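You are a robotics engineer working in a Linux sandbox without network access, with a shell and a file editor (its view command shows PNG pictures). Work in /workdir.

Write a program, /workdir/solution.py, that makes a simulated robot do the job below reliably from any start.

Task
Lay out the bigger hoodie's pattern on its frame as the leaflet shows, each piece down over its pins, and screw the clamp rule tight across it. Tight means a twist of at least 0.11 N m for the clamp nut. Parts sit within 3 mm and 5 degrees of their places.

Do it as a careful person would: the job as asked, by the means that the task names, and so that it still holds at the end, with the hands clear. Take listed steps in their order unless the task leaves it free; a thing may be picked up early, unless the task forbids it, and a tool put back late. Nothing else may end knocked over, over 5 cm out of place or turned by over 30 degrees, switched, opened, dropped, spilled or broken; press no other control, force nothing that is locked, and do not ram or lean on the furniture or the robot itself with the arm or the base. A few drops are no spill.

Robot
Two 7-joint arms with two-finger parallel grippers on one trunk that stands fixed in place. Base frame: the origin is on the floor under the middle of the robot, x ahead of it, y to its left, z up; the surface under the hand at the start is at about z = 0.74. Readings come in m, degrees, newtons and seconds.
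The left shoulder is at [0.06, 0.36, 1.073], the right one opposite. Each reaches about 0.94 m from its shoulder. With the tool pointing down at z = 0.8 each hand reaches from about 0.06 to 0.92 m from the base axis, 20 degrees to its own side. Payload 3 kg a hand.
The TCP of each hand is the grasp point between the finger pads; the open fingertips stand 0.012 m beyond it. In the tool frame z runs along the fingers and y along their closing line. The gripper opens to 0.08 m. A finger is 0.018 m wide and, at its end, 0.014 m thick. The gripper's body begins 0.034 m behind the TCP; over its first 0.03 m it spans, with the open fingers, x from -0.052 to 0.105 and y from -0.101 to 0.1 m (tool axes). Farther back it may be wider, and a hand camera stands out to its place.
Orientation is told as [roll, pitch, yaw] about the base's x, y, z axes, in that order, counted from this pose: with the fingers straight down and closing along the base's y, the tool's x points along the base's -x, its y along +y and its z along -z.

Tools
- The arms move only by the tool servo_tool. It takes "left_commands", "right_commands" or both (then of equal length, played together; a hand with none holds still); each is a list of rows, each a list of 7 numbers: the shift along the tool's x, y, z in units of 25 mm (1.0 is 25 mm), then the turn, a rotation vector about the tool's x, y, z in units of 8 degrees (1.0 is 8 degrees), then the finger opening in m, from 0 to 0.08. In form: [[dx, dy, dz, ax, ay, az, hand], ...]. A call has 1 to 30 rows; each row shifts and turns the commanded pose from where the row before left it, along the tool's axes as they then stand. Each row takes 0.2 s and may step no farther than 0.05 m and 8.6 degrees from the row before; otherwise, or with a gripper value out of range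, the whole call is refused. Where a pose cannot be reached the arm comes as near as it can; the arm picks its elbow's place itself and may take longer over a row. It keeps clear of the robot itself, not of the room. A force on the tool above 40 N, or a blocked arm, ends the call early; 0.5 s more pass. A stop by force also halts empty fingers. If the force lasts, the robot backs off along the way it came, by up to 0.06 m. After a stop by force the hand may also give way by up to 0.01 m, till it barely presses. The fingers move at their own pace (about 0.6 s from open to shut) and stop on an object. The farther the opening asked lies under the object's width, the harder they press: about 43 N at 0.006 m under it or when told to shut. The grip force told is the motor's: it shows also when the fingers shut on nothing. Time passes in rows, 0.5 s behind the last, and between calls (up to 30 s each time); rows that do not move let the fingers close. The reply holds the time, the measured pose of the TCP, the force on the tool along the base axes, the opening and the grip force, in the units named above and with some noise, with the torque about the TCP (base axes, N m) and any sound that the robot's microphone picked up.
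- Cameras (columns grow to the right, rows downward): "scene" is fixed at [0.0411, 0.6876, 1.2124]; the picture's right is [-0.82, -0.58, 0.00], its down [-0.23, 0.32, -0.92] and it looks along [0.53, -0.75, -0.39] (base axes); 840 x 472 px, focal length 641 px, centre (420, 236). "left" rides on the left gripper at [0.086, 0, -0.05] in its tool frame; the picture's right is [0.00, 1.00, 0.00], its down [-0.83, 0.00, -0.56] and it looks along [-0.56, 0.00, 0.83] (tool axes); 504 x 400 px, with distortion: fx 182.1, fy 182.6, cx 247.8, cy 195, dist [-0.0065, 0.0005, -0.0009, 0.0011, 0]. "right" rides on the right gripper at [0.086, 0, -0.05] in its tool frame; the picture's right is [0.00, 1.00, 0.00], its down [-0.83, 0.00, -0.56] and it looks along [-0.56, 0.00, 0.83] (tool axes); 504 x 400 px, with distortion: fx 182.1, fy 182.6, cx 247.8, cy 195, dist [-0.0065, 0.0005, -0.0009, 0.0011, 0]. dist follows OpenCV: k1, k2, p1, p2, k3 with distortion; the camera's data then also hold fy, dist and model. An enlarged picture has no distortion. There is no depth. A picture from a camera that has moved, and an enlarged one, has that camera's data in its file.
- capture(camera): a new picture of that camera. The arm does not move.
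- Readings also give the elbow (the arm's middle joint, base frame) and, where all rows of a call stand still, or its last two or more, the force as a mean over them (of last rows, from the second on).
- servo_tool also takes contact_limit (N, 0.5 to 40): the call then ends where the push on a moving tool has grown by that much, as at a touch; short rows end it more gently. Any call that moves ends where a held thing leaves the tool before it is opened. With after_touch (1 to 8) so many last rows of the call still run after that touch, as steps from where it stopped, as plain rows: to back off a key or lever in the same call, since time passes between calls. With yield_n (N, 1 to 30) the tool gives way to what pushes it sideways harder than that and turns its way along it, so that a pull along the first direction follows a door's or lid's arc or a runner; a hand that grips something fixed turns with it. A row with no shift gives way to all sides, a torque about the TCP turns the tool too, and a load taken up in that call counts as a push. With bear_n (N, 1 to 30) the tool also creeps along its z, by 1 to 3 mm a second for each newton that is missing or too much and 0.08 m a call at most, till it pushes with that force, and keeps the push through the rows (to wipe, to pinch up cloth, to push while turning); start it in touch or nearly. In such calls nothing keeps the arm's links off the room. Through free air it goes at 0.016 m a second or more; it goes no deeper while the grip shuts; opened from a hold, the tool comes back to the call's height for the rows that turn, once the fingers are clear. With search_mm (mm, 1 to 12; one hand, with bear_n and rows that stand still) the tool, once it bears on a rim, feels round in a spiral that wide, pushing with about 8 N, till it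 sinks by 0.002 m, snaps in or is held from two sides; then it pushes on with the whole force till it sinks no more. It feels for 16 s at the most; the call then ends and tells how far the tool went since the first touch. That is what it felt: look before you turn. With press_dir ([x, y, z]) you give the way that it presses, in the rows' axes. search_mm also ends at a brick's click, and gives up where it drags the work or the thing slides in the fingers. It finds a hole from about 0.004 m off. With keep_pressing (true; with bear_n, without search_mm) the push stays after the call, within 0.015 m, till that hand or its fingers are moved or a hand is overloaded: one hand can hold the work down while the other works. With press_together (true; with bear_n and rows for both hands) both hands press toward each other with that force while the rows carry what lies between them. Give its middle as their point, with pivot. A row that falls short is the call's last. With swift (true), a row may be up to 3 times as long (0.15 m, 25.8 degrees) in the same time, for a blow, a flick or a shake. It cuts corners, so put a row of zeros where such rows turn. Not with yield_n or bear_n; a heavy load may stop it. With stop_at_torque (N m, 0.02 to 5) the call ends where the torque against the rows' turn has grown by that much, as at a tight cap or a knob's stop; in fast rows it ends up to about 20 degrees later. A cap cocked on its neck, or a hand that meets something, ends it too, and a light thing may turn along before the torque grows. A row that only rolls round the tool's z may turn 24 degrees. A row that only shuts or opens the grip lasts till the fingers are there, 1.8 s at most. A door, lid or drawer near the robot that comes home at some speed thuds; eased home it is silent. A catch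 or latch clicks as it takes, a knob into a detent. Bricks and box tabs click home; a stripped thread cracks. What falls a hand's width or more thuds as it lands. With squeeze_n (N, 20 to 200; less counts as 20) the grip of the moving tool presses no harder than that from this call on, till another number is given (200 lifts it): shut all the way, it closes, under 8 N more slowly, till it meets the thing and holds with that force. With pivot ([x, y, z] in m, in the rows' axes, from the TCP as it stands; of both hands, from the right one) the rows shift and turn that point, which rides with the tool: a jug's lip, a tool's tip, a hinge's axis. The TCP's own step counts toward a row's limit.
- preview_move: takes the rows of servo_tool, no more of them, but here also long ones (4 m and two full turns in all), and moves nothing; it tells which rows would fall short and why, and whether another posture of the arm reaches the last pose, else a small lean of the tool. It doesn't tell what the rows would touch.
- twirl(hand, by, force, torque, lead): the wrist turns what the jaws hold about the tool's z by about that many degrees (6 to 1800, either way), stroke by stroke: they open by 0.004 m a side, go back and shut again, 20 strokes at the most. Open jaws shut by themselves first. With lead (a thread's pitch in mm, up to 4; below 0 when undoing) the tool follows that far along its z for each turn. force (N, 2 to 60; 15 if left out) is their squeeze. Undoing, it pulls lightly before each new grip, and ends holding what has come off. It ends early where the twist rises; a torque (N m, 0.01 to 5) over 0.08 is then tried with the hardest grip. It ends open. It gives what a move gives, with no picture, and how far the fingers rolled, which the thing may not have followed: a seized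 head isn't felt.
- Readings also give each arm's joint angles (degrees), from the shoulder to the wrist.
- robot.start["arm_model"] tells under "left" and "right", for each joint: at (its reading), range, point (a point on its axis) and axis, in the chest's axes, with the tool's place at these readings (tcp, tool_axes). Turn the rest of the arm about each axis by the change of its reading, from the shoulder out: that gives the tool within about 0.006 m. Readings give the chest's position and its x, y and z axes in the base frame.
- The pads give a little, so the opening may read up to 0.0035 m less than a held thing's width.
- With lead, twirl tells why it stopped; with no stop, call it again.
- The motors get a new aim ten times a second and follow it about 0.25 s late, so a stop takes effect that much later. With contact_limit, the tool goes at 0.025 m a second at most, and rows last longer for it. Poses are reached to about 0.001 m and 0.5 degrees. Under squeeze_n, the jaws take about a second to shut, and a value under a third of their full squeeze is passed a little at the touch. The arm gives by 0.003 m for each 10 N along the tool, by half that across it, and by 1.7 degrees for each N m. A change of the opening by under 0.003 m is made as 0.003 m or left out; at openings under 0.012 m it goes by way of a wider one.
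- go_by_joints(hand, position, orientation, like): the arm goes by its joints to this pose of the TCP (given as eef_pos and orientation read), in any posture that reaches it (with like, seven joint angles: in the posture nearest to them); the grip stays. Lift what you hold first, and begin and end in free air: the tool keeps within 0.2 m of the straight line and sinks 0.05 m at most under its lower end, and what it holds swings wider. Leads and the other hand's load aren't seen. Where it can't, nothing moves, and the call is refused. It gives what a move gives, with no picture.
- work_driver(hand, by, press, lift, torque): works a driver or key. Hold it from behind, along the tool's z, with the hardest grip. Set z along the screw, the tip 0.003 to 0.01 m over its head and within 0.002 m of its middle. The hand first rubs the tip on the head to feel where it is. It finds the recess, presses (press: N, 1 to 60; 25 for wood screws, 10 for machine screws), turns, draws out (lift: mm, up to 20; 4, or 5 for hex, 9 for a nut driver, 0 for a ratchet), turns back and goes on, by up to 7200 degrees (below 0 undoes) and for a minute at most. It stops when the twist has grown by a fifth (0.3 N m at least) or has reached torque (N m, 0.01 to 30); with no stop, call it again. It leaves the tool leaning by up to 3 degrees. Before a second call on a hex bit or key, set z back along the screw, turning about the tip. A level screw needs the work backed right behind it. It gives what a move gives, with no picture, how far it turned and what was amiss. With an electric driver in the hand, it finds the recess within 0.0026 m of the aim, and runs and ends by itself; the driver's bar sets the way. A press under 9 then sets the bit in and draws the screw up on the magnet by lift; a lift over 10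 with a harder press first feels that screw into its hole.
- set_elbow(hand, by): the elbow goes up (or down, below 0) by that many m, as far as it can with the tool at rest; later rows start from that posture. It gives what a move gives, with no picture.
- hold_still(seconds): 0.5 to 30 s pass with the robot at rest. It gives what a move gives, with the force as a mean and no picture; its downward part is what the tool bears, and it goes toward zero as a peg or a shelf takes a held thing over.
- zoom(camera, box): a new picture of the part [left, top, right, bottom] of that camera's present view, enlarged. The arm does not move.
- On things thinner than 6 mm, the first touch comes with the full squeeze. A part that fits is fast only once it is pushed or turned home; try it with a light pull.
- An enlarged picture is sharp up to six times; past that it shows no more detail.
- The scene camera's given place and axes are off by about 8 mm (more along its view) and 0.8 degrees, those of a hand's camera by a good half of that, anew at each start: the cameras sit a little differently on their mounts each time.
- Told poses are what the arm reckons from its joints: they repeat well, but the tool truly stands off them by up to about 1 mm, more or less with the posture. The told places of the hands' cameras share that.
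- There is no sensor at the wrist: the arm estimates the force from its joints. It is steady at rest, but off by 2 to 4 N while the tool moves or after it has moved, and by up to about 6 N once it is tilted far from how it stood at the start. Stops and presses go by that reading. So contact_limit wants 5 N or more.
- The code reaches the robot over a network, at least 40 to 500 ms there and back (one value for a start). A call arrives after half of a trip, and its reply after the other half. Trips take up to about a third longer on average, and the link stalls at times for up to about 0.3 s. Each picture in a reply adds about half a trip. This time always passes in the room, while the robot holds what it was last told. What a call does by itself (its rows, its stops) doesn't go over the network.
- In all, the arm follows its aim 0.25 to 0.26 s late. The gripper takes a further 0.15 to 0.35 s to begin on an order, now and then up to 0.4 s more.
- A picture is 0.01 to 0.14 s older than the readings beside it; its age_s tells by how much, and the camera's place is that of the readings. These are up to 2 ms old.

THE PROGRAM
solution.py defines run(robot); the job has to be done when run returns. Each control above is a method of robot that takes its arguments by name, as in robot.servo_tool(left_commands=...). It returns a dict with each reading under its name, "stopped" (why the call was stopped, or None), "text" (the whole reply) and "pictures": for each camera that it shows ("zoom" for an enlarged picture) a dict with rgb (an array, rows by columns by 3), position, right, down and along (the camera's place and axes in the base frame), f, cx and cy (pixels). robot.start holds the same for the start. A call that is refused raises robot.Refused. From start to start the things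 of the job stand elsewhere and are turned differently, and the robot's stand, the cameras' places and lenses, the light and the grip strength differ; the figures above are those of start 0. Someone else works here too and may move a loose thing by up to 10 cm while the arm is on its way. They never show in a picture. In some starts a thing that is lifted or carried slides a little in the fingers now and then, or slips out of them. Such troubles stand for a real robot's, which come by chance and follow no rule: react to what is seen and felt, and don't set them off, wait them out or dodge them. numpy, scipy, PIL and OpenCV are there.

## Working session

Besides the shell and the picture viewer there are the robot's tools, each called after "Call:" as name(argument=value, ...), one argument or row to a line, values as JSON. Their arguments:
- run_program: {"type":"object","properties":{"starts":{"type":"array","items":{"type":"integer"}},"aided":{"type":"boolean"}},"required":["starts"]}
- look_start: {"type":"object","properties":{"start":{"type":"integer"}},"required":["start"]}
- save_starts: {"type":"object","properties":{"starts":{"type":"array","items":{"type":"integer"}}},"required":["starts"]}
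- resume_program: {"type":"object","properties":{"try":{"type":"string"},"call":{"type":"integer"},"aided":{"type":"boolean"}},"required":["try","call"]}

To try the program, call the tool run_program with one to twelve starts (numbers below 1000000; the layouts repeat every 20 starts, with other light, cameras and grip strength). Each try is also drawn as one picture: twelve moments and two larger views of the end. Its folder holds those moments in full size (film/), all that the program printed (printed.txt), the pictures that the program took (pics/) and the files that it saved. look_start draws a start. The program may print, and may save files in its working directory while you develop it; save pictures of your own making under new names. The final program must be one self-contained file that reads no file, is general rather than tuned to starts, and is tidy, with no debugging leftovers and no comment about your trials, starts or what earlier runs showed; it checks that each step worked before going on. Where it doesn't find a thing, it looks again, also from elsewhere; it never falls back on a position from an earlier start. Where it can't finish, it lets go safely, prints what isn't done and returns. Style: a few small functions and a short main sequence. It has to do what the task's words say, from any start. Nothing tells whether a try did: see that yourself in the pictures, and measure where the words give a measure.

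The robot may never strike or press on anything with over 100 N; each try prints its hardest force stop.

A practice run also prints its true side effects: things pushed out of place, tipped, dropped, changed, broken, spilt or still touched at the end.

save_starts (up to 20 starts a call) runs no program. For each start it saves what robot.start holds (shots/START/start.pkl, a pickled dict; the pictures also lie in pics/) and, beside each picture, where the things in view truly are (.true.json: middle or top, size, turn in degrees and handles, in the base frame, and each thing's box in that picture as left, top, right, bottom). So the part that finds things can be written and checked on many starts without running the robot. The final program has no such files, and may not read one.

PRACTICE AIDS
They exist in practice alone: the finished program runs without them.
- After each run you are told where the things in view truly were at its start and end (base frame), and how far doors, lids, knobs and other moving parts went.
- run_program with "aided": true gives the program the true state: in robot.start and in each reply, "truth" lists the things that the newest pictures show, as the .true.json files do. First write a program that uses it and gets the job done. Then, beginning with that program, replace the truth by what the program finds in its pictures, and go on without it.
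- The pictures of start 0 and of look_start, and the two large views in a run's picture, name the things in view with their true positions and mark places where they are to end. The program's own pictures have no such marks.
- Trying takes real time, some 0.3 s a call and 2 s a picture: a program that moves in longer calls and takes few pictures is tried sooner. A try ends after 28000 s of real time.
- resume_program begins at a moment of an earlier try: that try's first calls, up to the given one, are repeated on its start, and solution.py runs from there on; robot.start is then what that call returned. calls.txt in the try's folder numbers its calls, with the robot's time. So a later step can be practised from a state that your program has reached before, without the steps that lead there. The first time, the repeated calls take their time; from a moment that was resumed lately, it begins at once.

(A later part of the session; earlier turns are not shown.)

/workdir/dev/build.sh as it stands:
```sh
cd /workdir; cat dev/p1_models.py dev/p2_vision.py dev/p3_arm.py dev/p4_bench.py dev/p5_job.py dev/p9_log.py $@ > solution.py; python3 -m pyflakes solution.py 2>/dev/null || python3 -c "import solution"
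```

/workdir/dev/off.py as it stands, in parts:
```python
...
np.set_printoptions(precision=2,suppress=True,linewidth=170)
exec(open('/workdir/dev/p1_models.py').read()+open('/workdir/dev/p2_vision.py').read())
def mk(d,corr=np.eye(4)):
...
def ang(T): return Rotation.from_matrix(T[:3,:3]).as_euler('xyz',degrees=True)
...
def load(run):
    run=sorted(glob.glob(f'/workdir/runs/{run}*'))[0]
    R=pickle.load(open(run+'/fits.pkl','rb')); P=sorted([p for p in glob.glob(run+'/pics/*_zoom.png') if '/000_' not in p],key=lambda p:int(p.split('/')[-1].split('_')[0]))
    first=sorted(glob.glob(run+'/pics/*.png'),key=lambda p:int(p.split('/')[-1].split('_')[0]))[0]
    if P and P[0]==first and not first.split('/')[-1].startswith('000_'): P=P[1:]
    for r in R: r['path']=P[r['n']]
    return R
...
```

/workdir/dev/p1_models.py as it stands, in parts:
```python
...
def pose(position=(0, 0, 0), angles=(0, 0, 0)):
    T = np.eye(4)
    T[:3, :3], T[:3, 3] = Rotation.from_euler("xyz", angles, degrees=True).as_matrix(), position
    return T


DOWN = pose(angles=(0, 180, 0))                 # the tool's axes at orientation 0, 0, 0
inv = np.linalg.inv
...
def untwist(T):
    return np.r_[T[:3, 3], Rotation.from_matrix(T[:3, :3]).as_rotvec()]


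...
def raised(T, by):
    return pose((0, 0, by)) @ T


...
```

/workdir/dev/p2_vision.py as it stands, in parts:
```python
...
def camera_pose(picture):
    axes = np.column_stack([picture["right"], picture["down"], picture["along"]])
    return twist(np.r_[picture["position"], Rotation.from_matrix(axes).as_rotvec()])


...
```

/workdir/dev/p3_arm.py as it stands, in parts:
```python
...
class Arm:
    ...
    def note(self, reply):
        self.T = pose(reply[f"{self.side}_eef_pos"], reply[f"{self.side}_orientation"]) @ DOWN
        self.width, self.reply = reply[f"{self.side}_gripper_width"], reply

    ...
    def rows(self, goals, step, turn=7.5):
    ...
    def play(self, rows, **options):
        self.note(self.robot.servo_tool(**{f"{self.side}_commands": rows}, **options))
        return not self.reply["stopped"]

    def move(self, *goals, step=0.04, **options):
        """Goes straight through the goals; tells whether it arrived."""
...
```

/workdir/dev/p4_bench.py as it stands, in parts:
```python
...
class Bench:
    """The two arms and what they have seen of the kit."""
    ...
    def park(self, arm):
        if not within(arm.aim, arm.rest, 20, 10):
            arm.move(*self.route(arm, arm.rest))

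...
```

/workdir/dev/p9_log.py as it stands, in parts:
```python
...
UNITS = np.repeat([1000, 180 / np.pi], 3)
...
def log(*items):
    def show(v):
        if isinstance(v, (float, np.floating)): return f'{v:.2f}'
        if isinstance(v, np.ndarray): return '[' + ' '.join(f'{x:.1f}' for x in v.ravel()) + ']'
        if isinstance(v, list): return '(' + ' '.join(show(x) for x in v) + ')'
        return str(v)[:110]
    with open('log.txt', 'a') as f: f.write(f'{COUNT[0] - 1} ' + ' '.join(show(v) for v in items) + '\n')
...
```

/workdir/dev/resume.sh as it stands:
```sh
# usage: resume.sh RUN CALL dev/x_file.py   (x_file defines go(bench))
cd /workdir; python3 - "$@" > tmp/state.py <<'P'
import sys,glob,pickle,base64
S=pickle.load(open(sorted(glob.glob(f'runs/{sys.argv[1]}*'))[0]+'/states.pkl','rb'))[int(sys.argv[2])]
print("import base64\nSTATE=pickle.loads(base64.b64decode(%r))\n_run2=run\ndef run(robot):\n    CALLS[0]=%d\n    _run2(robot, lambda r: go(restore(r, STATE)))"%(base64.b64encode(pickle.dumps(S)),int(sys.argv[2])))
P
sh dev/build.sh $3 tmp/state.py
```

View /workdir/tmp/a.png

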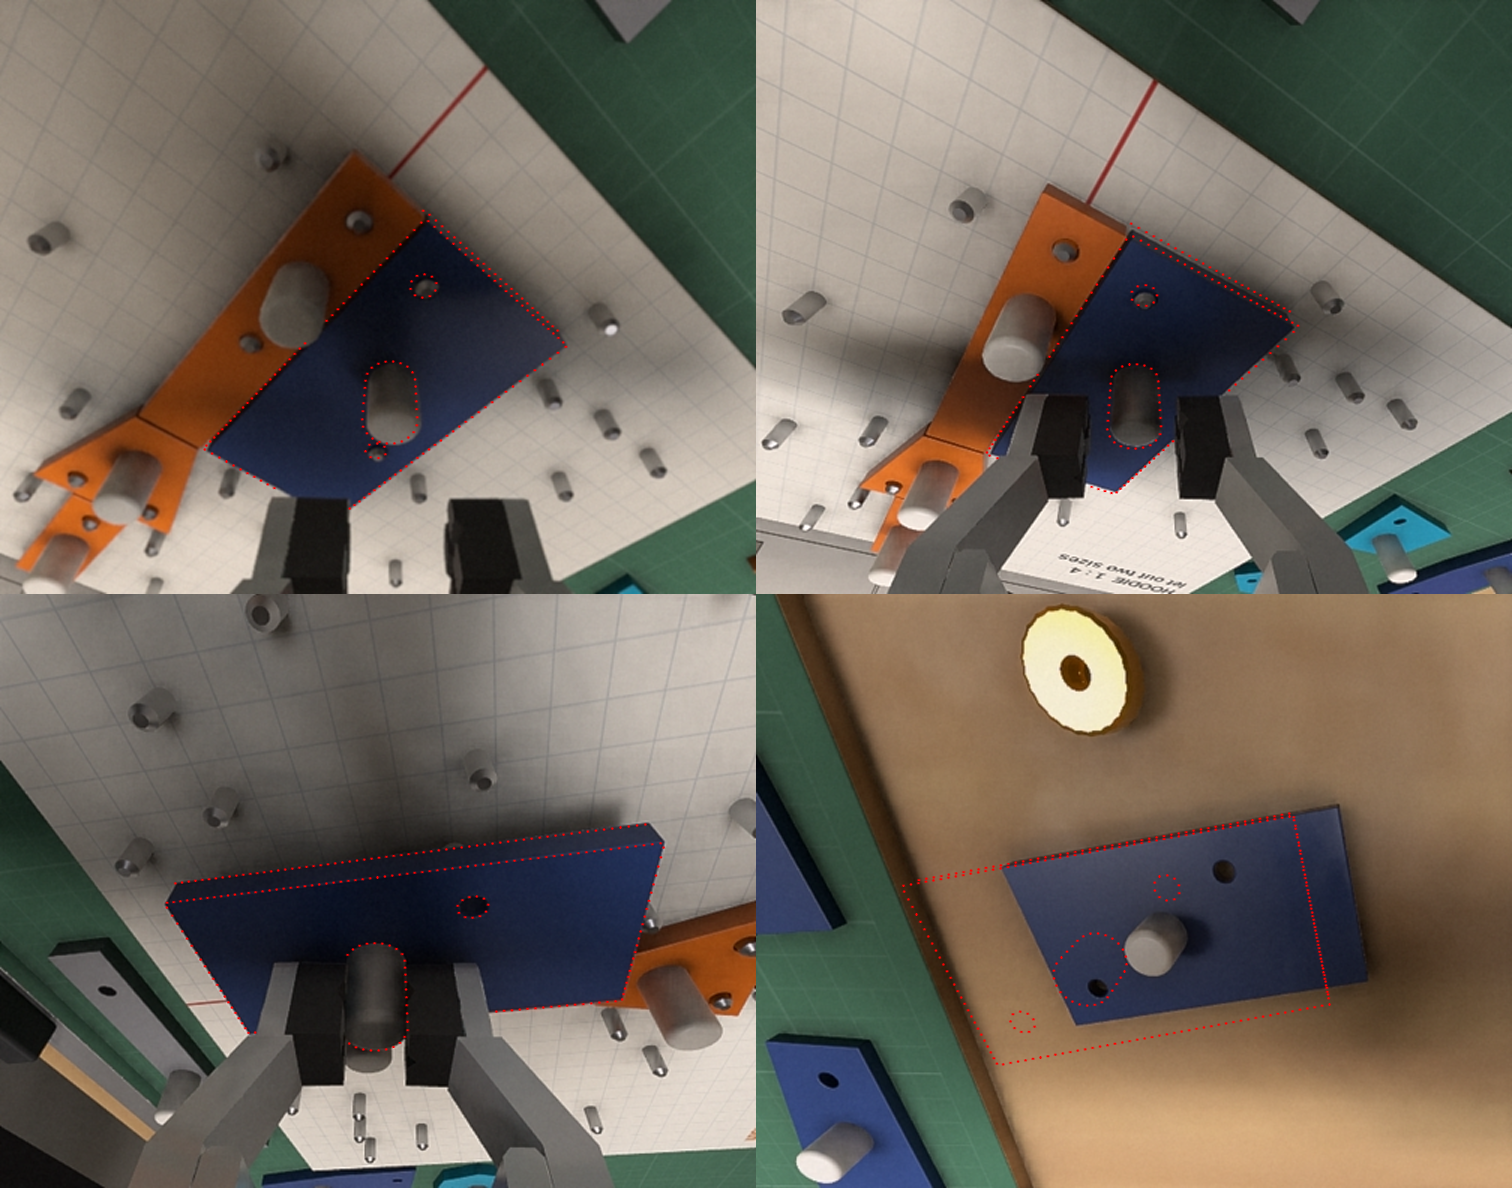

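```bash
cd /workdir && python3 -c "
import sys; sys.path.insert(0,'dev')
from off import *
R=load('019_start1'); done=set()
for r in R:
    if r['n'] in list(range(96,104))+list(range(114,124))+list(range(135,146)) and r['n'] not in done:
        done.add(r['n']); print(r['n'],r['side'][0],r['call'],r['time'],r['tool'][:3,3]*1000,ang(r['tool']@DOWN),np.array(r['joints']))
"; sed -n '300,312p' runs/019_start1/calls.txt | cut -c1-200; cat runs/019_start1/pics/$(ls runs/019_start1/pics | grep json | sed -n 100p) | tr -d ' \n' | cut -c1-700
```

```text
96 r 250 337.1 [572.27  45.07 821.12] [ 0.02  0.19 40.43] [ 13.5  41.7  27.2 102.  -26.5  43.   14.1]
97 r 251 337.1 [572.27  45.07 821.12] [ 0.02  0.19 40.43] [ 13.5  41.7  27.2 102.  -26.5  43.   14.1]
98 r 256 342.3 [572.57  46.18 796.84] [ 0.33  0.9  40.98] [ 14.4  44.8  26.1 100.4 -27.2  42.2  13.8]
99 r 257 342.3 [572.79  46.2  796.89] [ 0.34  0.87 40.97] [ 14.4  44.8  26.1 100.4 -27.2  42.2  13.8]
100 r 262 347.0 [573.06  44.99 798.25] [-0.07  0.5  40.58] [ 14.6  44.3  25.8 100.9 -27.4  41.7  14.5]
101 r 263 347.0 [572.95  45.1  798.13] [-0.06  0.51 40.58] [ 14.6  44.3  25.8 100.9 -27.4  41.7  14.5]
102 r 268 351.7 [573.53  45.99 797.72] [-0.04  0.52 41.1 ] [ 14.7  44.6  25.8 100.5 -27.5  41.8  14. ]
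103 r 269 351.7 [573.54  45.99 797.73] [-0.05  0.52 41.09] [ 14.7  44.6  25.8 100.5 -27.5  41.8  14. ]
114 l 307 398.4 [574.3   44.27 822.08] [ -0.09   0.21 -99.51] [-22.3  52.9  58.2 110.9 -58.7  52.8 -32.6]
115 l 308 398.4 [574.3   44.27 822.08] [ -0.08   0.21 -99.51] [-22.3  52.9  58.2 110.9 -58.7  52.8 -32.6]
116 l 313 403.6 [575.97  45.17 797.24] [  -0.04   -2.6  -100.03] [-23.   56.6  57.  110.7 -61.3  49.6 -33.1]
117 l 314 403.6 [575.97  45.17 797.24] [  -0.04   -2.6  -100.03] [-23.   56.6  57.  110.7 -61.3  49.6 -33.1]
118 l 319 408.6 [576.92  45.62 797.75] [  -0.26   -1.49 -100.51] [-22.2  56.3  56.8 110.1 -61.   50.7 -33.5]
119 l 320 408.6 [576.92  45.62 797.75] [  -0.26   -1.5  -100.51] [-22.2  56.3  56.8 110.1 -61.   50.7 -33.5]
120 l 325 413.4 [576.    45.28 797.65] [  -0.11   -2.61 -100.04] [-22.8  56.4  56.9 110.6 -60.9  49.6 -33.2]
121 l 326 413.4 [576.    45.28 797.65] [  -0.11   -2.61 -100.04] [-22.8  56.4  56.9 110.6 -60.9  49.6 -33.2]
122 l 331 418.1 [576.12  45.27 797.18] [   0.24   -2.43 -100.04] [-22.7  56.2  56.6 110.8 -61.3  49.2 -32.9]
123 l 332 418.1 [576.11  45.27 797.18] [   0.24   -2.43 -100.04] [-22.7  56.2  56.6 110.8 -61.3  49.2 -32.9]
135 l 374 478.0 [573.6   46.32 821.08] [  -0.2    -0.05 -110.29] [-23.5  53.9  59.2 111.3 -59.8  53.4 -43. ]
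136 l 375 478.0 [573.6   46.32 821.09] [  -0.2    -0.06 -110.29] [-23.5  53.9  59.2 111.3 -59.8  53.4 -43. ]
137 l 380 483.3 [576.58  45.64 797.04] [  -0.31   -0.56 -110.28] [-21.7  56.2  56.6 109.9 -61.2  51.6 -42.9]
138 l 381 483.3 [576.59  45.63 797.14] [  -0.31   -0.56 -110.27] [-21.7  56.2  56.6 109.9 -61.2  51.6 -42.9]
139 l 386 488.2 [575.1   44.25 796.98] [  -0.34   -0.39 -110.21] [-21.4  56.   56.5 109.9 -61.1  51.6 -42.6]
140 l 387 488.2 [575.1   44.25 796.97] [  -0.34   -0.39 -110.21] [-21.4  56.   56.5 109.9 -61.1  51.6 -42.6]
141 l 392 492.9 [575.98  44.63 798.11] [   0.14   -0.47 -110.2 ] [-21.5  55.8  56.4 110.1 -61.3  51.2 -42.5]
142 l 393 492.9 [576.06  44.84 798.01] [   0.11   -0.47 -110.2 ] [-21.5  55.8  56.4 110.1 -61.3  51.2 -42.5]
143 l 398 497.6 [576.75  44.82 798.06] [  -0.01    0.03 -109.88] [-21.1  55.5  56.1 109.8 -61.2  51.5 -42.1]
144 l 399 497.6 [576.74  44.83 798.06] [  -0.01    0.03 -109.89] [-21.1  55.5  56.1 109.8 -61.2  51.5 -42.1]
145 l 405 509.4 [547.93 430.54 796.69] [-0.06  0.08  0.33] [-57.7  32.2  43.9 134.4 -47.4  30.   25.2]
300 391.5 s servo_tool
301 392.9 s servo_tool
302 394.3 s servo_tool
303 395.4 s servo_tool
304 396.4 s servo_tool
305 397.4 s servo_tool
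306 398.4 s servo_tool
307 398.6 s zoom
308 398.9 s zoom
309 400.5 s servo_tool
310 401.5 s servo_tool
311 402.6 s servo_tool
312 403.6 s servo_tool
{"position":[0.49,0.0958,0.8701],"right":[0.162,0.9868,-0.0028],"down":[0.8123,-0.1316,0.5682],"along":[0.5603,-0.0943,-0.8229],"f":331.6,"cx":254.2,"cy":140.2,"age_s":0.023}
```

```bash
cd /workdir && cat > dev/x_servo.py <<'P'

def trial(robot):
    bench = Bench(robot); arm = bench.arms[0]; bench.park(bench.arms[1])
    rng = np.random.default_rng(0)
    def err(goal):
        e = untwist(inv(goal) @ arm.T) * UNITS
        return ' '.join(f'{v:5.2f}' for v in e)
    for yaw, zeros in [(-100, 1), (-100, 5), (30, 1)]:
        goal = pose((0.576, 0.045, 0.83), (0, 0, yaw)) @ DOWN
        arm.move(pose((0.5, 0.25, 0.88), (0, 0, yaw)) @ DOWN)
        arm.move(raised(goal, 0.025)); log('yaw', yaw, 'zeros', zeros)
        def go(T, step):
            arm.play(arm.rows([T], step) + arm.rows([], 1) * (zeros - 1)); arm.aim = T
        go(goal, 0.01); log('moved ', err(goal), arm.reply['left_joint angles'])
        for k in range(3):
            arm.note(robot.hold_still(seconds=0.5)); log(' still', err(goal))
        for k in range(2):
            go(goal, 0.01); log(' zero ', err(goal))
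            arm.note(robot.hold_still(seconds=0.5)); log(' still', err(goal))
        for k in range(4):
            go(arm.aim @ inv(arm.T) @ goal, 0.01); log(' corr ', err(goal), '| aim', untwist(inv(goal) @ arm.aim) * UNITS)
            arm.note(robot.hold_still(seconds=0.5)); log(' still', err(goal))
_run3 = run
def run(robot): _run3(robot, trial)
P
sh dev/build.sh dev/x_servo.py
```

```text
(no output)
```

Call:
run_program(
  starts=[1],
)

```text
start 1: the program ran to its end; ended at 78 s after 55 calls; force stops 0; side effects: none; picture: runs/020_start1/film.png
truly, at the start (base frame, m): front piece middle [0.5, 0.315, 0.76], turned -86.0 degrees; front piece middle [0.68, -0.205, 0.76], turned -93.0 degrees; yoke piece middle [0.71, -0.29, 0.76], turned -78.0 degrees; yoke piece middle [0.62, 0.225, 0.76], turned -98.0 degrees; side panel middle [0.51, 0.245, 0.76], turned -93.0 degrees; side panel middle [0.677, -0.378, 0.751], turned 74.0 degrees; sleeve piece middle [0.51, -0.205, 0.76], turned -87.0 degrees; sleeve piece middle [0.63, 0.315, 0.76], turned -94.0 degrees; cuff piece middle [0.76, 0.331, 0.76], turned 85.0 degrees; cuff piece middle [0.585, -0.29, 0.76], turned -104.0 degrees; hood half middle [0.693, 0.221, 0.76], turned 46.0 degrees; hood half middle [0.595, -0.215, 0.76], turned -110.0 degrees; centre strip middle [0.5, -0.262, 0.76], turned -90.0 degrees; neck insert middle [0.647, -0.29, 0.76], turned -65.0 degrees; hood gusset middle [0.51, 0.2, 0.76], turned -85.0 degrees; hem band middle [0.476, -0.052, 0.76], turned -90.0 degrees
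truly, at the end (base frame, m): front piece middle [0.5, 0.315, 0.76], turned -86.0 degrees; front piece middle [0.68, -0.205, 0.76], turned -93.0 degrees; yoke piece middle [0.71, -0.29, 0.76], turned -78.0 degrees; yoke piece middle [0.62, 0.225, 0.76], turned -98.0 degrees; side panel middle [0.51, 0.245, 0.76], turned -93.0 degrees; side panel middle [0.677, -0.378, 0.751], turned 74.0 degrees; sleeve piece middle [0.51, -0.205, 0.76], turned -87.0 degrees; sleeve piece middle [0.63, 0.315, 0.76], turned -94.0 degrees; cuff piece middle [0.76, 0.331, 0.76], turned 85.0 degrees; cuff piece middle [0.585, -0.29, 0.76], turned -104.0 degrees; hood half middle [0.693, 0.221, 0.76], turned 46.0 degrees; hood half middle [0.595, -0.215, 0.76], turned -110.0 degrees; centre strip middle [0.5, -0.262, 0.76], turned -90.0 degrees; neck insert middle [0.647, -0.29, 0.76], turned -65.0 degrees; hood gusset middle [0.51, 0.2, 0.76], turned -85.0 degrees; hem band middle [0.476, -0.052, 0.76], turned -90.0 degrees
```

```bash
cd /workdir && cat runs/020*/log.txt | cut -c3-120
```

```text
 yaw -100 zeros 1
 moved  -0.39  0.07  0.60 -0.20  0.10  0.10 (25.20 30.30 6.30 115.10 -5.90 34.70 -64.60)
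  still -0.39  0.07  0.40 -0.20  0.10  0.10
  still -0.39  0.07  0.50 -0.20  0.10  0.10
  still -0.39  0.07  0.50 -0.20  0.10  0.10
  zero  -0.39  0.07  0.50 -0.20  0.10  0.10
  still -0.39  0.07  0.50 -0.20  0.10  0.10
  zero  -0.39  0.07  0.50 -0.20  0.10  0.10
  still -0.39  0.07  0.50 -0.20  0.10  0.10
  corr  -0.39  0.07  0.50  0.50 -0.20  0.10 | aim [0.4 -0.1 -0.5 0.2 -0.1 -0.1]
  still -0.38  0.17  0.40  0.40 -0.20  0.10
  corr   0.38  0.44 -0.90 -0.20  0.10 -0.50 | aim [0.8 -0.2 -0.9 -0.2 0.1 -0.2]
  still  0.46  0.32 -0.70 -0.20  0.10 -0.40
  corr  -0.39  0.07  0.50 -0.20  0.10  0.10 | aim [0.3 -0.6 -0.2 -0.0 -0.0 0.2]
  still -0.28  0.15  0.40 -0.20  0.10  0.10
  corr  -0.04 -0.81  0.20  0.50 -0.20  0.10 | aim [0.6 -0.7 -0.6 0.2 -0.1 0.1]
  still  0.06 -0.82  0.20  0.40 -0.20  0.10
 yaw -100 zeros 5
 moved   0.35  0.24  0.80  0.20 -0.20  0.10 (24.80 30.40 6.50 114.90 -5.30 35.10 -65.30)
  still  0.33  0.14  0.90  0.20 -0.20  0.10
  still  0.33  0.14  0.90  0.20 -0.20  0.10
  still  0.35  0.24  0.90  0.20 -0.20  0.10
  zero   0.33  0.14  0.90  0.20 -0.20  0.10
  still  0.33  0.14  0.90  0.20 -0.20  0.10
  zero   0.33  0.14  0.90  0.20 -0.20  0.10
  still  0.33  0.14  0.90  0.20 -0.20  0.10
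  corr  -0.30  0.05 -0.30  0.10  0.30  0.10 | aim [-0.3 -0.1 -0.9 -0.2 0.2 -0.1]
  still -0.30  0.05 -0.20  0.10  0.30  0.10
  corr  -0.21 -0.06 -0.20 -0.40  0.10 -0.40 | aim [-0.0 -0.2 -0.7 -0.3 -0.1 -0.2]
  still -0.21 -0.06 -0.30 -0.40  0.10 -0.40
  corr   0.02  0.10  0.70  0.20 -0.20  0.10 | aim [0.2 -0.1 -0.4 0.1 -0.2 0.2]
  still  0.02  0.10  0.80  0.20 -0.20  0.10
  corr  -0.08  0.12 -0.20  0.20 -0.20  0.10 | aim [0.2 -0.2 -1.2 -0.1 -0.0 0.1]
  still -0.08  0.12 -0.20  0.20 -0.20  0.10
 yaw 30 zeros 1
 moved  -0.92  0.39  1.20  0.10  0.30 -0.10 (42.10 30.80 -10.80 114.90 10.00 35.30 54.70)
  still -0.96  0.26  1.00  0.10  0.20 -0.10
  still -0.96  0.26  1.10  0.10  0.20 -0.10
  still -0.96  0.26  1.10  0.10  0.20 -0.10
  zero  -0.96  0.26  1.10  0.10  0.20 -0.10
  still -0.96  0.26  1.10  0.10  0.20 -0.10
  zero  -0.96  0.26  1.10  0.10  0.20 -0.10
  still -0.96  0.26  1.10  0.10  0.20 -0.10
  corr  -0.02 -0.36 -0.30 -0.20 -0.20 -0.10 | aim [1.0 -0.3 -1.1 -0.1 -0.2 0.1]
  still  0.03 -0.45 -0.30 -0.20 -0.20 -0.10
  corr   0.11 -0.40 -0.30  0.10  0.30 -0.10 | aim [0.9 0.2 -0.8 0.1 0.0 0.2]
  still -0.02 -0.36 -0.30  0.10  0.20 -0.10
  corr   0.23  0.60  0.70 -0.10 -0.00  0.20 | aim [1.0 0.5 -0.5 -0.0 -0.2 0.3]
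  still  0.42  0.47  0.60 -0.10 -0.00  0.20
  corr  -0.06 -0.50 -0.40 -0.10 -0.00  0.20 | aim [0.5 0.1 -1.1 0.1 -0.2 0.1]
  still -0.06 -0.50 -0.40 -0.10 -0.00  0.20
```

```bash
cd /workdir && python3 -c "
import sys; sys.path.insert(0,'dev')
from off import *
R=load('019_start1'); done=set(); last={}
for r in R:
    j=np.array(r['joints']); s=r['side']
    if r['n'] not in done and r['n']<260 and (s not in last or np.abs(j-last[s])[:3].max()>18):
        last[s]=j; print(r['n'],s[0],r['call'],(r['tool'][:3,3]*1000).round(),ang(r['tool']@DOWN).round(),j.round())
    done.add(r['n'])
" | cut -c1-120 | head -60
```

```text
1 l 4 [ 420.   99. 1051.] [0. 0. 0.] [ 14. -17.  21. 139.   7.  57.  30.]
2 l 6 [592.   9. 892.] [ 0.  0. -0.] [ 16.  29.  18. 107. -12.  46.  41.]
5 l 12 [552.   8. 873.] [  0. -25.  -0.] [ 36.  22.  -2. 125. -50.  17.  80.]
6 l 14 [583.  88. 883.] [-30.   0.  -0.] [-32.  35.  55. 127.   2.  23.  13.]
8 r 18 [ 419. -100. 1049.] [0. 0. 0.] [ 30. -16.   6. 140.   2.  57.  34.]
9 r 20 [599.  12. 894.] [ 0.  0. -0.] [ 30.  30.   6. 103.  -4.  47.  37.]
12 r 26 [559.  12. 875.] [ -0. -25.  -0.] [ 50.  25. -14. 123. -37.  16.  72.]
13 r 28 [588. -68. 884.] [30.  0. -0.] [-20.  30.  46. 124.  17.  24.   5.]
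19 l 41 [680. 310. 993.] [-0. -0. -0.] [-127.  -27.  126.  107.   26.   59.  -12.]
20 l 43 [714. 153. 871.] [-0. -0. -0.] [-129.  -46.  139.   93.   36.   54.   -2.]
21 l 45 [680. 311. 993.] [-0. -0. -0.] [-126.  -28.  124.  107.   27.   60.  -13.]
22 l 47 [749. 391. 870.] [-0. -0. -0.] [-144.  -51.  132.   91.   43.   58.  -26.]
25 l 53 [650. 310. 993.] [-0. -0. -0.] [-114.  -28.  113.  113.   30.   59.  -15.]
30 l 63 [500. 110. 993.] [ 0. -0. -0.] [-58. -19.  85. 132.  24.  52.  12.]
31 l 65 [463. -45. 878.] [-0. -0.  0.] [-79. -36. 123. 120.  43.  47.  17.]
34 l 69 [500. 311. 992.] [-0. -0. -0.] [-53. -22.  59. 144.  25.  51. -12.]
35 l 71 [526. 184. 871.] [-0. -0.  0.] [-101.  -21.  124.  136.   31.   35.   -1.]
37 l 75 [500. 311. 993.] [ 0. -0.  0.] [-109.   26.  116.  143.  -29.   53.   29.]
38 l 77 [505. 482. 871.] [ 0. -0.  0.] [-89.  22.  69. 143. -38.  35.  12.]
41 r 84 [500. -90. 992.] [-0.  0.  0.] [-16.   1.  47. 130.  -1.  49.  32.]
42 r 86 [497.   9. 870.] [-0.  0.  0.] [  0.  28.  40. 122. -28.  40.  59.]
44 r 90 [ 501. -291.  992.] [-0.  0.  0.] [-28. -14.  37. 144.  11.  48.   1.]
45 r 92 [ 505. -201.  870.] [-0.  0.  0.] [-23.  11.  41. 142. -15.  30.  30.]
47 r 96 [ 501. -290.  992.] [-0.  0.  0.] [-27. -14.  36. 144.  11.  48.   1.]
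48 r 98 [ 546. -461.  869.] [-0.  0.  0.] [-40.  13.  27. 138. -12.  31.  -4.]
49 r 100 [ 501. -290.  992.] [-0.  0.  0.] [-28. -14.  37. 144.  11.  48.   1.]
51 r 104 [ 651. -291.  992.] [-0.  0.  0.] [-32.  17.  41. 114. -14.  54.  16.]
53 r 108 [ 694. -142.  870.] [-0.  0.  0.] [-10.  41.  33.  98. -28.  50.  36.]
54 r 110 [ 651. -290.  992.] [-0.  0.  0.] [-31.  17.  41. 114. -13.  54.  16.]
56 r 114 [ 703. -440.  870.] [-0.  0.  0.] [-34.  36.  30. 104. -24.  47.   8.]
60 r 121 [680. -90. 993.] [-0. -0.  0.] [-10.  33.  41.  93. -24.  63.  37.]
63 r 125 [ 682. -289.  993.] [ 0. -0.  0.] [-31.  23.  41. 106. -18.  57.  18.]
65 r 128 [ 736. -228.  871.] [ 0. -0.  0.] [-16.  43.  32.  93. -27.  52.  26.]
66 l 132 [510. 200. 825.] [-0.  0.  5.] [-34.  26.  48. 139. -40.  30.  53.]
68 l 147 [699.  11. 822.] [ 0. -0.  0.] [ -0.  59.  40.  79. -41.  57.  48.]
76 r 178 [647.  10. 822.] [-0. -0. 60.] [  9.  48.  27.  92. -28.  47. -12.]
82 r 193 [ 485. -261.  825.] [-0. -0.  0.] [ -8.  12.  19. 149. -13.  20.  22.]
84 r 208 [566.  10. 821.] [ 0. -0.  0.] [ 17.  36.  20. 110. -19.  37.  49.]
94 r 235 [ 672. -204.  826.] [ 0.  0. 37.] [ -9.  37.  24. 108. -23.  40.  -9.]
96 r 250 [572.  45. 821.] [ 0.  0. 40.] [ 14.  42.  27. 102. -26.  43.  14.]
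106 l 277 [651. 109. 993.] [ 0. -0. -0.] [-25.  33.  57. 101. -31.  63.  42.]
109 l 285 [571.  43. 794.] [ 1.  1. 31.] [ -7.  44.  39. 112. -42.  41.  89.]
111 l 289 [650. 111. 992.] [0. 0. 0.] [-26.  33.  57. 102. -31.  63.  42.]
112 l 292 [573.  44. 842.] [  -1.   -0. -100.] [-24.  52.  61. 111. -57.  55. -34.]
124 l 338 [547. 432. 797.] [-0. -2. -0.] [-59.  32.  44. 136. -50.  28.  26.]
126 l 344 [650. 310. 992.] [-0.  0.  0.] [-120.  -23.  121.  113.   24.   57.  -11.]
129 l 350 [567. 488. 871.] [-0.  0.  0.] [-139.  -26.  126.  131.   34.   39.  -38.]
130 l 352 [501. 310. 993.] [0. 0. 0.] [-116.   21.  123.  143.  -23.   51.   24.]
131 l 354 [505. 482. 870.] [0. 0. 0.] [-81.  16.  63. 144. -28.  32.   5.]
133 l 359 [548. 429. 815.] [  0.   0. -10.] [-61.  30.  48. 135. -45.  32.  14.]
135 l 374 [574.  46. 821.] [  -0.   -0. -110.] [-24.  54.  59. 111. -60.  53. -43.]
145 l 405 [548. 431. 797.] [-0.  0.  0.] [-58.  32.  44. 134. -47.  30.  25.]
147 l 411 [651. 311. 992.] [-0.  0. -0.] [-116.  -27.  115.  113.   29.   59.  -15.]
148 l 413 [568. 488. 871.] [-0.  0.  0.] [-135.  -28.  122.  130.   39.   41.  -41.]
149 l 415 [651. 311. 992.] [-0.  0. -0.] [-116.  -27.  114.  113.   29.   59.  -15.]
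150 l 417 [567. 488. 870.] [-0.  0.  0.] [-135.  -29.  122.  130.   39.   41.  -41.]
151 l 419 [501. 310. 992.] [-0.  0.  0.] [-61. -28.  66. 142.  32.  54. -18.]
152 l 421 [505. 482. 871.] [-0.  0.  0.] [-128.  -17.  116.  143.   29.   33.  -36.]
155 l 429 [549. 430. 768.] [ -1.   0. -39.] [-138.  -39.  136.  132.   58.   32.  -87.]
156 l 441 [575.  44. 821.] [   0.   -1. -150.] [-113.  -38.  144.  114.   36.   40. -142.]
```

```bash
cd /workdir && cat > dev/x_servo.py <<'P'

def go(bench):
    arm = bench.arms[0]; robot = bench.robot; arm.opening = 0
    goal = pose((0.5755, 0.045, 0.7975), (0, -2.5, -100)) @ DOWN
    arm.aim = arm.T
    def err(T):
        e = untwist(inv(goal) @ T) * UNITS
        return ' '.join(f'{v:5.2f}' for v in e)
    def pic():
        p = robot.zoom(camera='left', box=[200, 200, 300, 280])['pictures']['zoom']
        log('  pic  ', err(camera_pose(p) @ inv(arm.mount)))
    for zeros in (1, 1, 1, 1, 5, 5, 5, 5):
        T = arm.aim @ inv(arm.T) @ goal
        arm.play(arm.rows([T], 0.01) + arm.rows([], 1) * (zeros - 1)); arm.aim = T
        log('corr', zeros, err(arm.T), '| aim', untwist(inv(goal) @ arm.aim) * UNITS, arm.reply['left_joint angles'])
        if zeros == 1: pic()
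        for k in range(2):
            arm.note(robot.hold_still(seconds=0.5)); log('  still', err(arm.T))
    log(arm.reply['left_joint angles'], arm.reply['left_elbow'])
    arm.note(robot.set_elbow(hand='left', by=0.3)); log('elbow', err(arm.T), arm.reply['left_joint angles'], arm.reply['left_elbow'], arm.reply['time_s'], arm.reply['stopped'])
    for zeros in (1, 1, 1, 1):
        T = arm.aim @ inv(arm.T) @ goal
        arm.play(arm.rows([T], 0.01) + arm.rows([], 1) * (zeros - 1)); arm.aim = T
        log('corr', zeros, err(arm.T), '| aim', untwist(inv(goal) @ arm.aim) * UNITS)
        arm.note(robot.hold_still(seconds=0.5)); log('  still', err(arm.T))
P
sh dev/resume.sh 019_start1 232 dev/x_servo.py
```

```text
(no output)
```

Call:
resume_program(
  try="019_start1",
  call=312,
)

```text
start 1: the program ran to its end; ended at 446 s after 38 calls; force stops 0; side effects: pattern front l is still touched; picture: runs/021_start1/film.png
truly, at the start (base frame, m): front piece middle [0.5, 0.315, 0.76], turned -86.0 degrees; front piece middle [0.68, -0.205, 0.76], turned -93.0 degrees; yoke piece middle [0.71, -0.29, 0.76], turned -78.0 degrees; yoke piece middle [0.62, 0.225, 0.76], turned -98.0 degrees; side panel middle [0.51, 0.245, 0.76], turned -93.0 degrees; side panel middle [0.677, -0.378, 0.751], turned 74.0 degrees; sleeve piece middle [0.51, -0.205, 0.76], turned -87.0 degrees; sleeve piece middle [0.63, 0.315, 0.76], turned -94.0 degrees; cuff piece middle [0.76, 0.331, 0.76], turned 85.0 degrees; cuff piece middle [0.585, -0.29, 0.76], turned -104.0 degrees; hood half middle [0.693, 0.221, 0.76], turned 46.0 degrees; hood half middle [0.595, -0.215, 0.76], turned -110.0 degrees; centre strip middle [0.5, -0.262, 0.76], turned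 -90.0 degrees; neck insert middle [0.647, -0.29, 0.76], turned -65.0 degrees; hood gusset middle [0.51, 0.2, 0.76], turned -85.0 degrees; hem band middle [0.476, -0.052, 0.76], turned -90.0 degrees
truly, at the end (base frame, m): front piece middle [0.5, 0.315, 0.76], turned -86.0 degrees; front piece middle [0.584, 0.046, 0.786], turned -90.0 degrees; yoke piece middle [0.71, -0.29, 0.76], turned -78.0 degrees; yoke piece middle [0.62, 0.225, 0.76], turned -98.0 degrees; side panel middle [0.51, 0.245, 0.76], turned -93.0 degrees; side panel middle [0.677, -0.378, 0.751], turned 74.0 degrees; sleeve piece middle [0.51, -0.205, 0.76], turned -87.0 degrees; sleeve piece middle [0.63, 0.315, 0.76], turned -94.0 degrees; cuff piece middle [0.76, 0.331, 0.76], turned 85.0 degrees; cuff piece middle [0.585, -0.29, 0.76], turned -104.0 degrees; hood half middle [0.693, 0.221, 0.76], turned 46.0 degrees; hood half middle [0.595, -0.215, 0.76], turned -110.0 degrees; centre strip middle [0.582, 0.01, 0.774], turned -90.0 degrees; neck insert middle [0.652, 0.01, 0.774], turned -90.0 degrees; hood gusset middle [0.701, 0.01, 0.774], turned -90.0 degrees; hem band middle [0.476, -0.052, 0.76], turned -90.0 degrees
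```

```bash
cd /workdir; cat runs/021*/log.txt | cut -c3-170
```

```text
 corr 1 -0.55 -0.31  0.32  0.10 -0.10  0.00 | aim [-0.0 0.0 -0.0 0.0 -0.0 0.0] (-22.80 56.70 57.00 110.50 -61.20 49.70 -33.10)
   pic   -0.09  1.19  0.48  0.03 -0.09  0.05
   still -0.55 -0.31  0.32  0.10 -0.10  0.00
   still -0.55 -0.31  0.32  0.10 -0.10  0.00
 corr 1  0.62  0.80 -0.73 -0.40 -0.20 -0.00 | aim [0.5 0.3 -0.3 -0.1 0.1 -0.0] (-23.10 56.50 57.00 110.70 -61.50 49.10 -33.10)
   pic    0.76  2.19 -0.70 -0.43 -0.25  0.07
   still  0.39  0.64 -0.62 -0.40 -0.20 -0.00
   still  0.39  0.64 -0.62 -0.40 -0.20 -0.00
 corr 1  0.11 -0.02  0.20 -0.10  0.40  0.00 | aim [0.2 -0.3 0.3 0.3 0.3 0.0] (-22.50 56.40 56.80 110.50 -61.40 49.80 -32.90)
   pic    0.17  1.22  0.30 -0.11  0.38  0.06
   still  0.09 -0.12  0.20 -0.10  0.40  0.00
   still  0.11 -0.02  0.20 -0.10  0.40  0.00
 corr 1  0.11 -0.02  0.30  0.10 -0.10  0.00 | aim [0.1 -0.3 0.1 0.4 -0.1 -0.0] (-22.80 56.60 56.90 110.50 -61.10 49.60 -33.20)
   pic    0.21  1.10  0.48  0.06 -0.09  0.06
   still  0.21 -0.03  0.29  0.10 -0.10  0.00
   still  0.21 -0.03  0.29  0.10 -0.10  0.00
 corr 5  0.14 -0.23 -0.51  0.10 -0.10  0.00 | aim [-0.2 -0.3 -0.2 0.3 0.0 -0.0] (-22.90 56.50 57.00 110.50 -61.10 49.70 -33.30)
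   still  0.14 -0.23 -0.51  0.10 -0.10  0.00
   still  0.04 -0.21 -0.50  0.10 -0.10  0.00
 corr 5  0.21 -0.13  0.79  0.10 -0.10  0.00 | aim [-0.2 -0.1 0.3 0.2 0.1 -0.0] (-22.80 56.60 56.90 110.50 -61.10 49.60 -33.20)
   still  0.21 -0.13  0.79  0.10 -0.10  0.00
   still  0.21 -0.13  0.79  0.10 -0.10  0.00
 corr 5  0.16 -0.13 -0.41  0.10 -0.10  0.00 | aim [-0.4 0.1 -0.5 0.1 0.2 -0.0] (-22.90 56.50 57.00 110.50 -61.00 49.60 -33.30)
   still  0.16 -0.13 -0.41  0.10 -0.10  0.00
   still  0.16 -0.13 -0.41  0.10 -0.10  0.00
 corr 5 -0.34  0.97  0.01 -0.00  0.40 -0.00 | aim [-0.6 0.2 -0.1 0.0 0.3 -0.0] (-22.40 56.40 56.80 110.30 -61.20 49.90 -33.00)
   still -0.35  0.87  0.02 -0.00  0.40 -0.00
   still -0.34  0.97  0.01 -0.00  0.40 -0.00
 (-22.40 56.40 56.80 110.30 -61.20 49.90 -33.00) (0.35 0.41 1.21)
 elbow -0.40  0.68 -0.18 -0.10  0.40  0.00 (13.30 35.50 17.50 114.60 -15.50 31.30 -59.10) (0.30 0.28 1.28) 437.10 None
 corr 1  0.23 -0.35 -0.31  0.10 -0.10  0.00 | aim [-0.2 -0.5 0.1 0.1 -0.1 -0.0]
   still  0.13 -0.33 -0.31  0.10 -0.10  0.00
 corr 1  0.13 -0.33 -0.31  0.10 -0.10  0.00 | aim [-0.3 -0.1 0.4 -0.0 0.0 -0.0]
   still  0.13 -0.33 -0.31  0.10 -0.10  0.00
 corr 1 -0.48  0.50  1.02 -0.50  0.20  0.00 | aim [-0.4 0.2 0.7 -0.1 0.1 -0.0]
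   still -0.49  0.40  1.02 -0.50  0.20  0.00
 corr 1 -0.11 -0.59 -0.20  0.20 -0.10  0.00 | aim [0.1 -0.2 -0.3 0.4 -0.1 -0.0]
   still -0.01 -0.61 -0.10  0.10 -0.10  0.00
```

```bash
cd /workdir && cat > dev/t16.py <<'P'
import sys; sys.path.insert(0,'/workdir/dev')
from off import *
R=load('014')
out={'left':[], 'right':[]}; last={}
for r in R: last[(r['n'],r['kind']==0)]=r
for (n,isf),r in last.items():
    if not isf or n<90 or r['q']<0.7: continue
    j=json.load(open(r['path'][:-3]+'json')); C=camera_pose(j)
    out[r['side']].append((n,inv(r['tool'])@C,r['tool'],inv(r['camT'])@r['T'],inv(C)@r['camT'],r['joints']))
for s,L in out.items():
    M0=L[0][1]; print(s,len(L))
    prev=None
    for n,M,tool,F,corr,j in L:
        d=untwist(M@inv(M0))*np.repeat([1000,57.3],3)
        A=tool@M@corr@F; B=tool@M0@corr@F
        y=ang(tool@DOWN)[2]
        if prev is None or abs(y-prev[0])>8 or np.linalg.norm(tool[:3,3]-prev[1])>0.04:
            print(n,f'{y:5.0f}',(tool[:3,3]*1000).round(),'d',d[:3].round(1),'pic',(A[:3,3]*1000-(620,-40,762)).round(1),'read',(B[:3,3]*1000-(620,-40,762)).round(1))
            prev=(y,tool[:3,3])
P
python3 dev/t16.py | head -60
```

```text
left 28
95    -0 [700. -40. 821.] d [-0.  0.  0.] pic [ 1.8  1.2 -0.6] read [ 1.8  1.2 -0.6]
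139   -40 [573. -76. 820.] d [ 0.2  0.6 -0.4] pic [ 1.7  1.  -0.1] read [ 1.5  0.4 -0.5]
159   -50 [697. -68. 821.] d [ 0.3  0.5 -0.2] pic [ 1.5  1.2 -0.3] read [ 1.3  0.6 -0.5]
171  -110 [654.  -3. 822.] d [ 0.8  0.3 -0.5] pic [ 1.6  1.3 -0.3] read [ 1.1  0.7 -0.9]
207   -10 [575.  31. 819.] d [ 0.1  0.  -0. ] pic [ 1.7  1.  -0.5] read [ 1.8  1.1 -0.6]
227   -90 [545.  65. 820.] d [ 0.5  0.6 -0.4] pic [ 1.8  1.2 -0.3] read [ 1.3  0.8 -0.8]
251    20 [593.  64. 820.] d [ 0.3 -0.4 -0.3] pic [ 1.8  0.9 -0.2] read [ 1.9  1.4 -0.6]
271    -0 [652.  60. 993.] d [ 0.1 -0.2 -0.1] pic [ 1.9 -0.3  3.9] read [1.8 0.1 3.7]
435  -100 [621. 101. 807.] d [0.9 0.5 0. ] pic [ 2.2 -0.6  3.1] read [ 1.8 -1.3  3.1]
right 61
105    60 [648. -40. 821.] d [-0.  0.  0.] pic [ 0.9 -0.3  0.2] read [ 0.9 -0.3  0.2]
115    -0 [565. -40. 821.] d [ 0.2 -0.3  0. ] pic [ 0.7 -0.5  0.4] read [ 0.9 -0.2  0.3]
127    41 [573.  -6. 822.] d [0.3 0.1 0.3] pic [ 0.7 -0.2  0.3] read [ 0.9 -0.1  0.5]
149    50 [698. -13. 820.] d [ 0.3  0.1 -0.2] pic [ 1.  -0.3  0.2] read [ 1.1 -0.1  0.2]
185   110 [655. -75. 820.] d [-0.1 -0.1  0.1] pic [ 0.8 -0.2  0.2] read [ 0.8 -0.5  0.3]
195    -0 [525. -40. 821.] d [ 0.3 -0.3 -0.2] pic [ 0.7 -0.6  0.2] read [ 1.  -0.2 -0.1]
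217    50 [ 575. -112.  820.] d [ 0.3 -0.2 -0. ] pic [ 0.7 -0.7  0.1] read [ 0.7 -0.3  0.2]
237    81 [ 546. -146.  820.] d [0.2 0.1 0.2] pic [ 0.5 -0.5 -0.3] read [ 0.6 -0.3 -0.1]
261   -20 [ 594. -143.  820.] d [ 0.5 -0.1 -0.2] pic [ 0.3 -0.7  0.2] read [ 0.8 -0.7  0.1]
277    -0 [620. -40. 826.] d [ 0.6 -0.2 -0.1] pic [ 0.7 -0.4  0.2] read [ 1.2 -0.2  0.1]
369     0 [ 650. -141.  992.] d [ 0.2 -0.4  0.1] pic [ 1.  -1.4 -0.1] read [ 1.1 -0.8  0. ]
```

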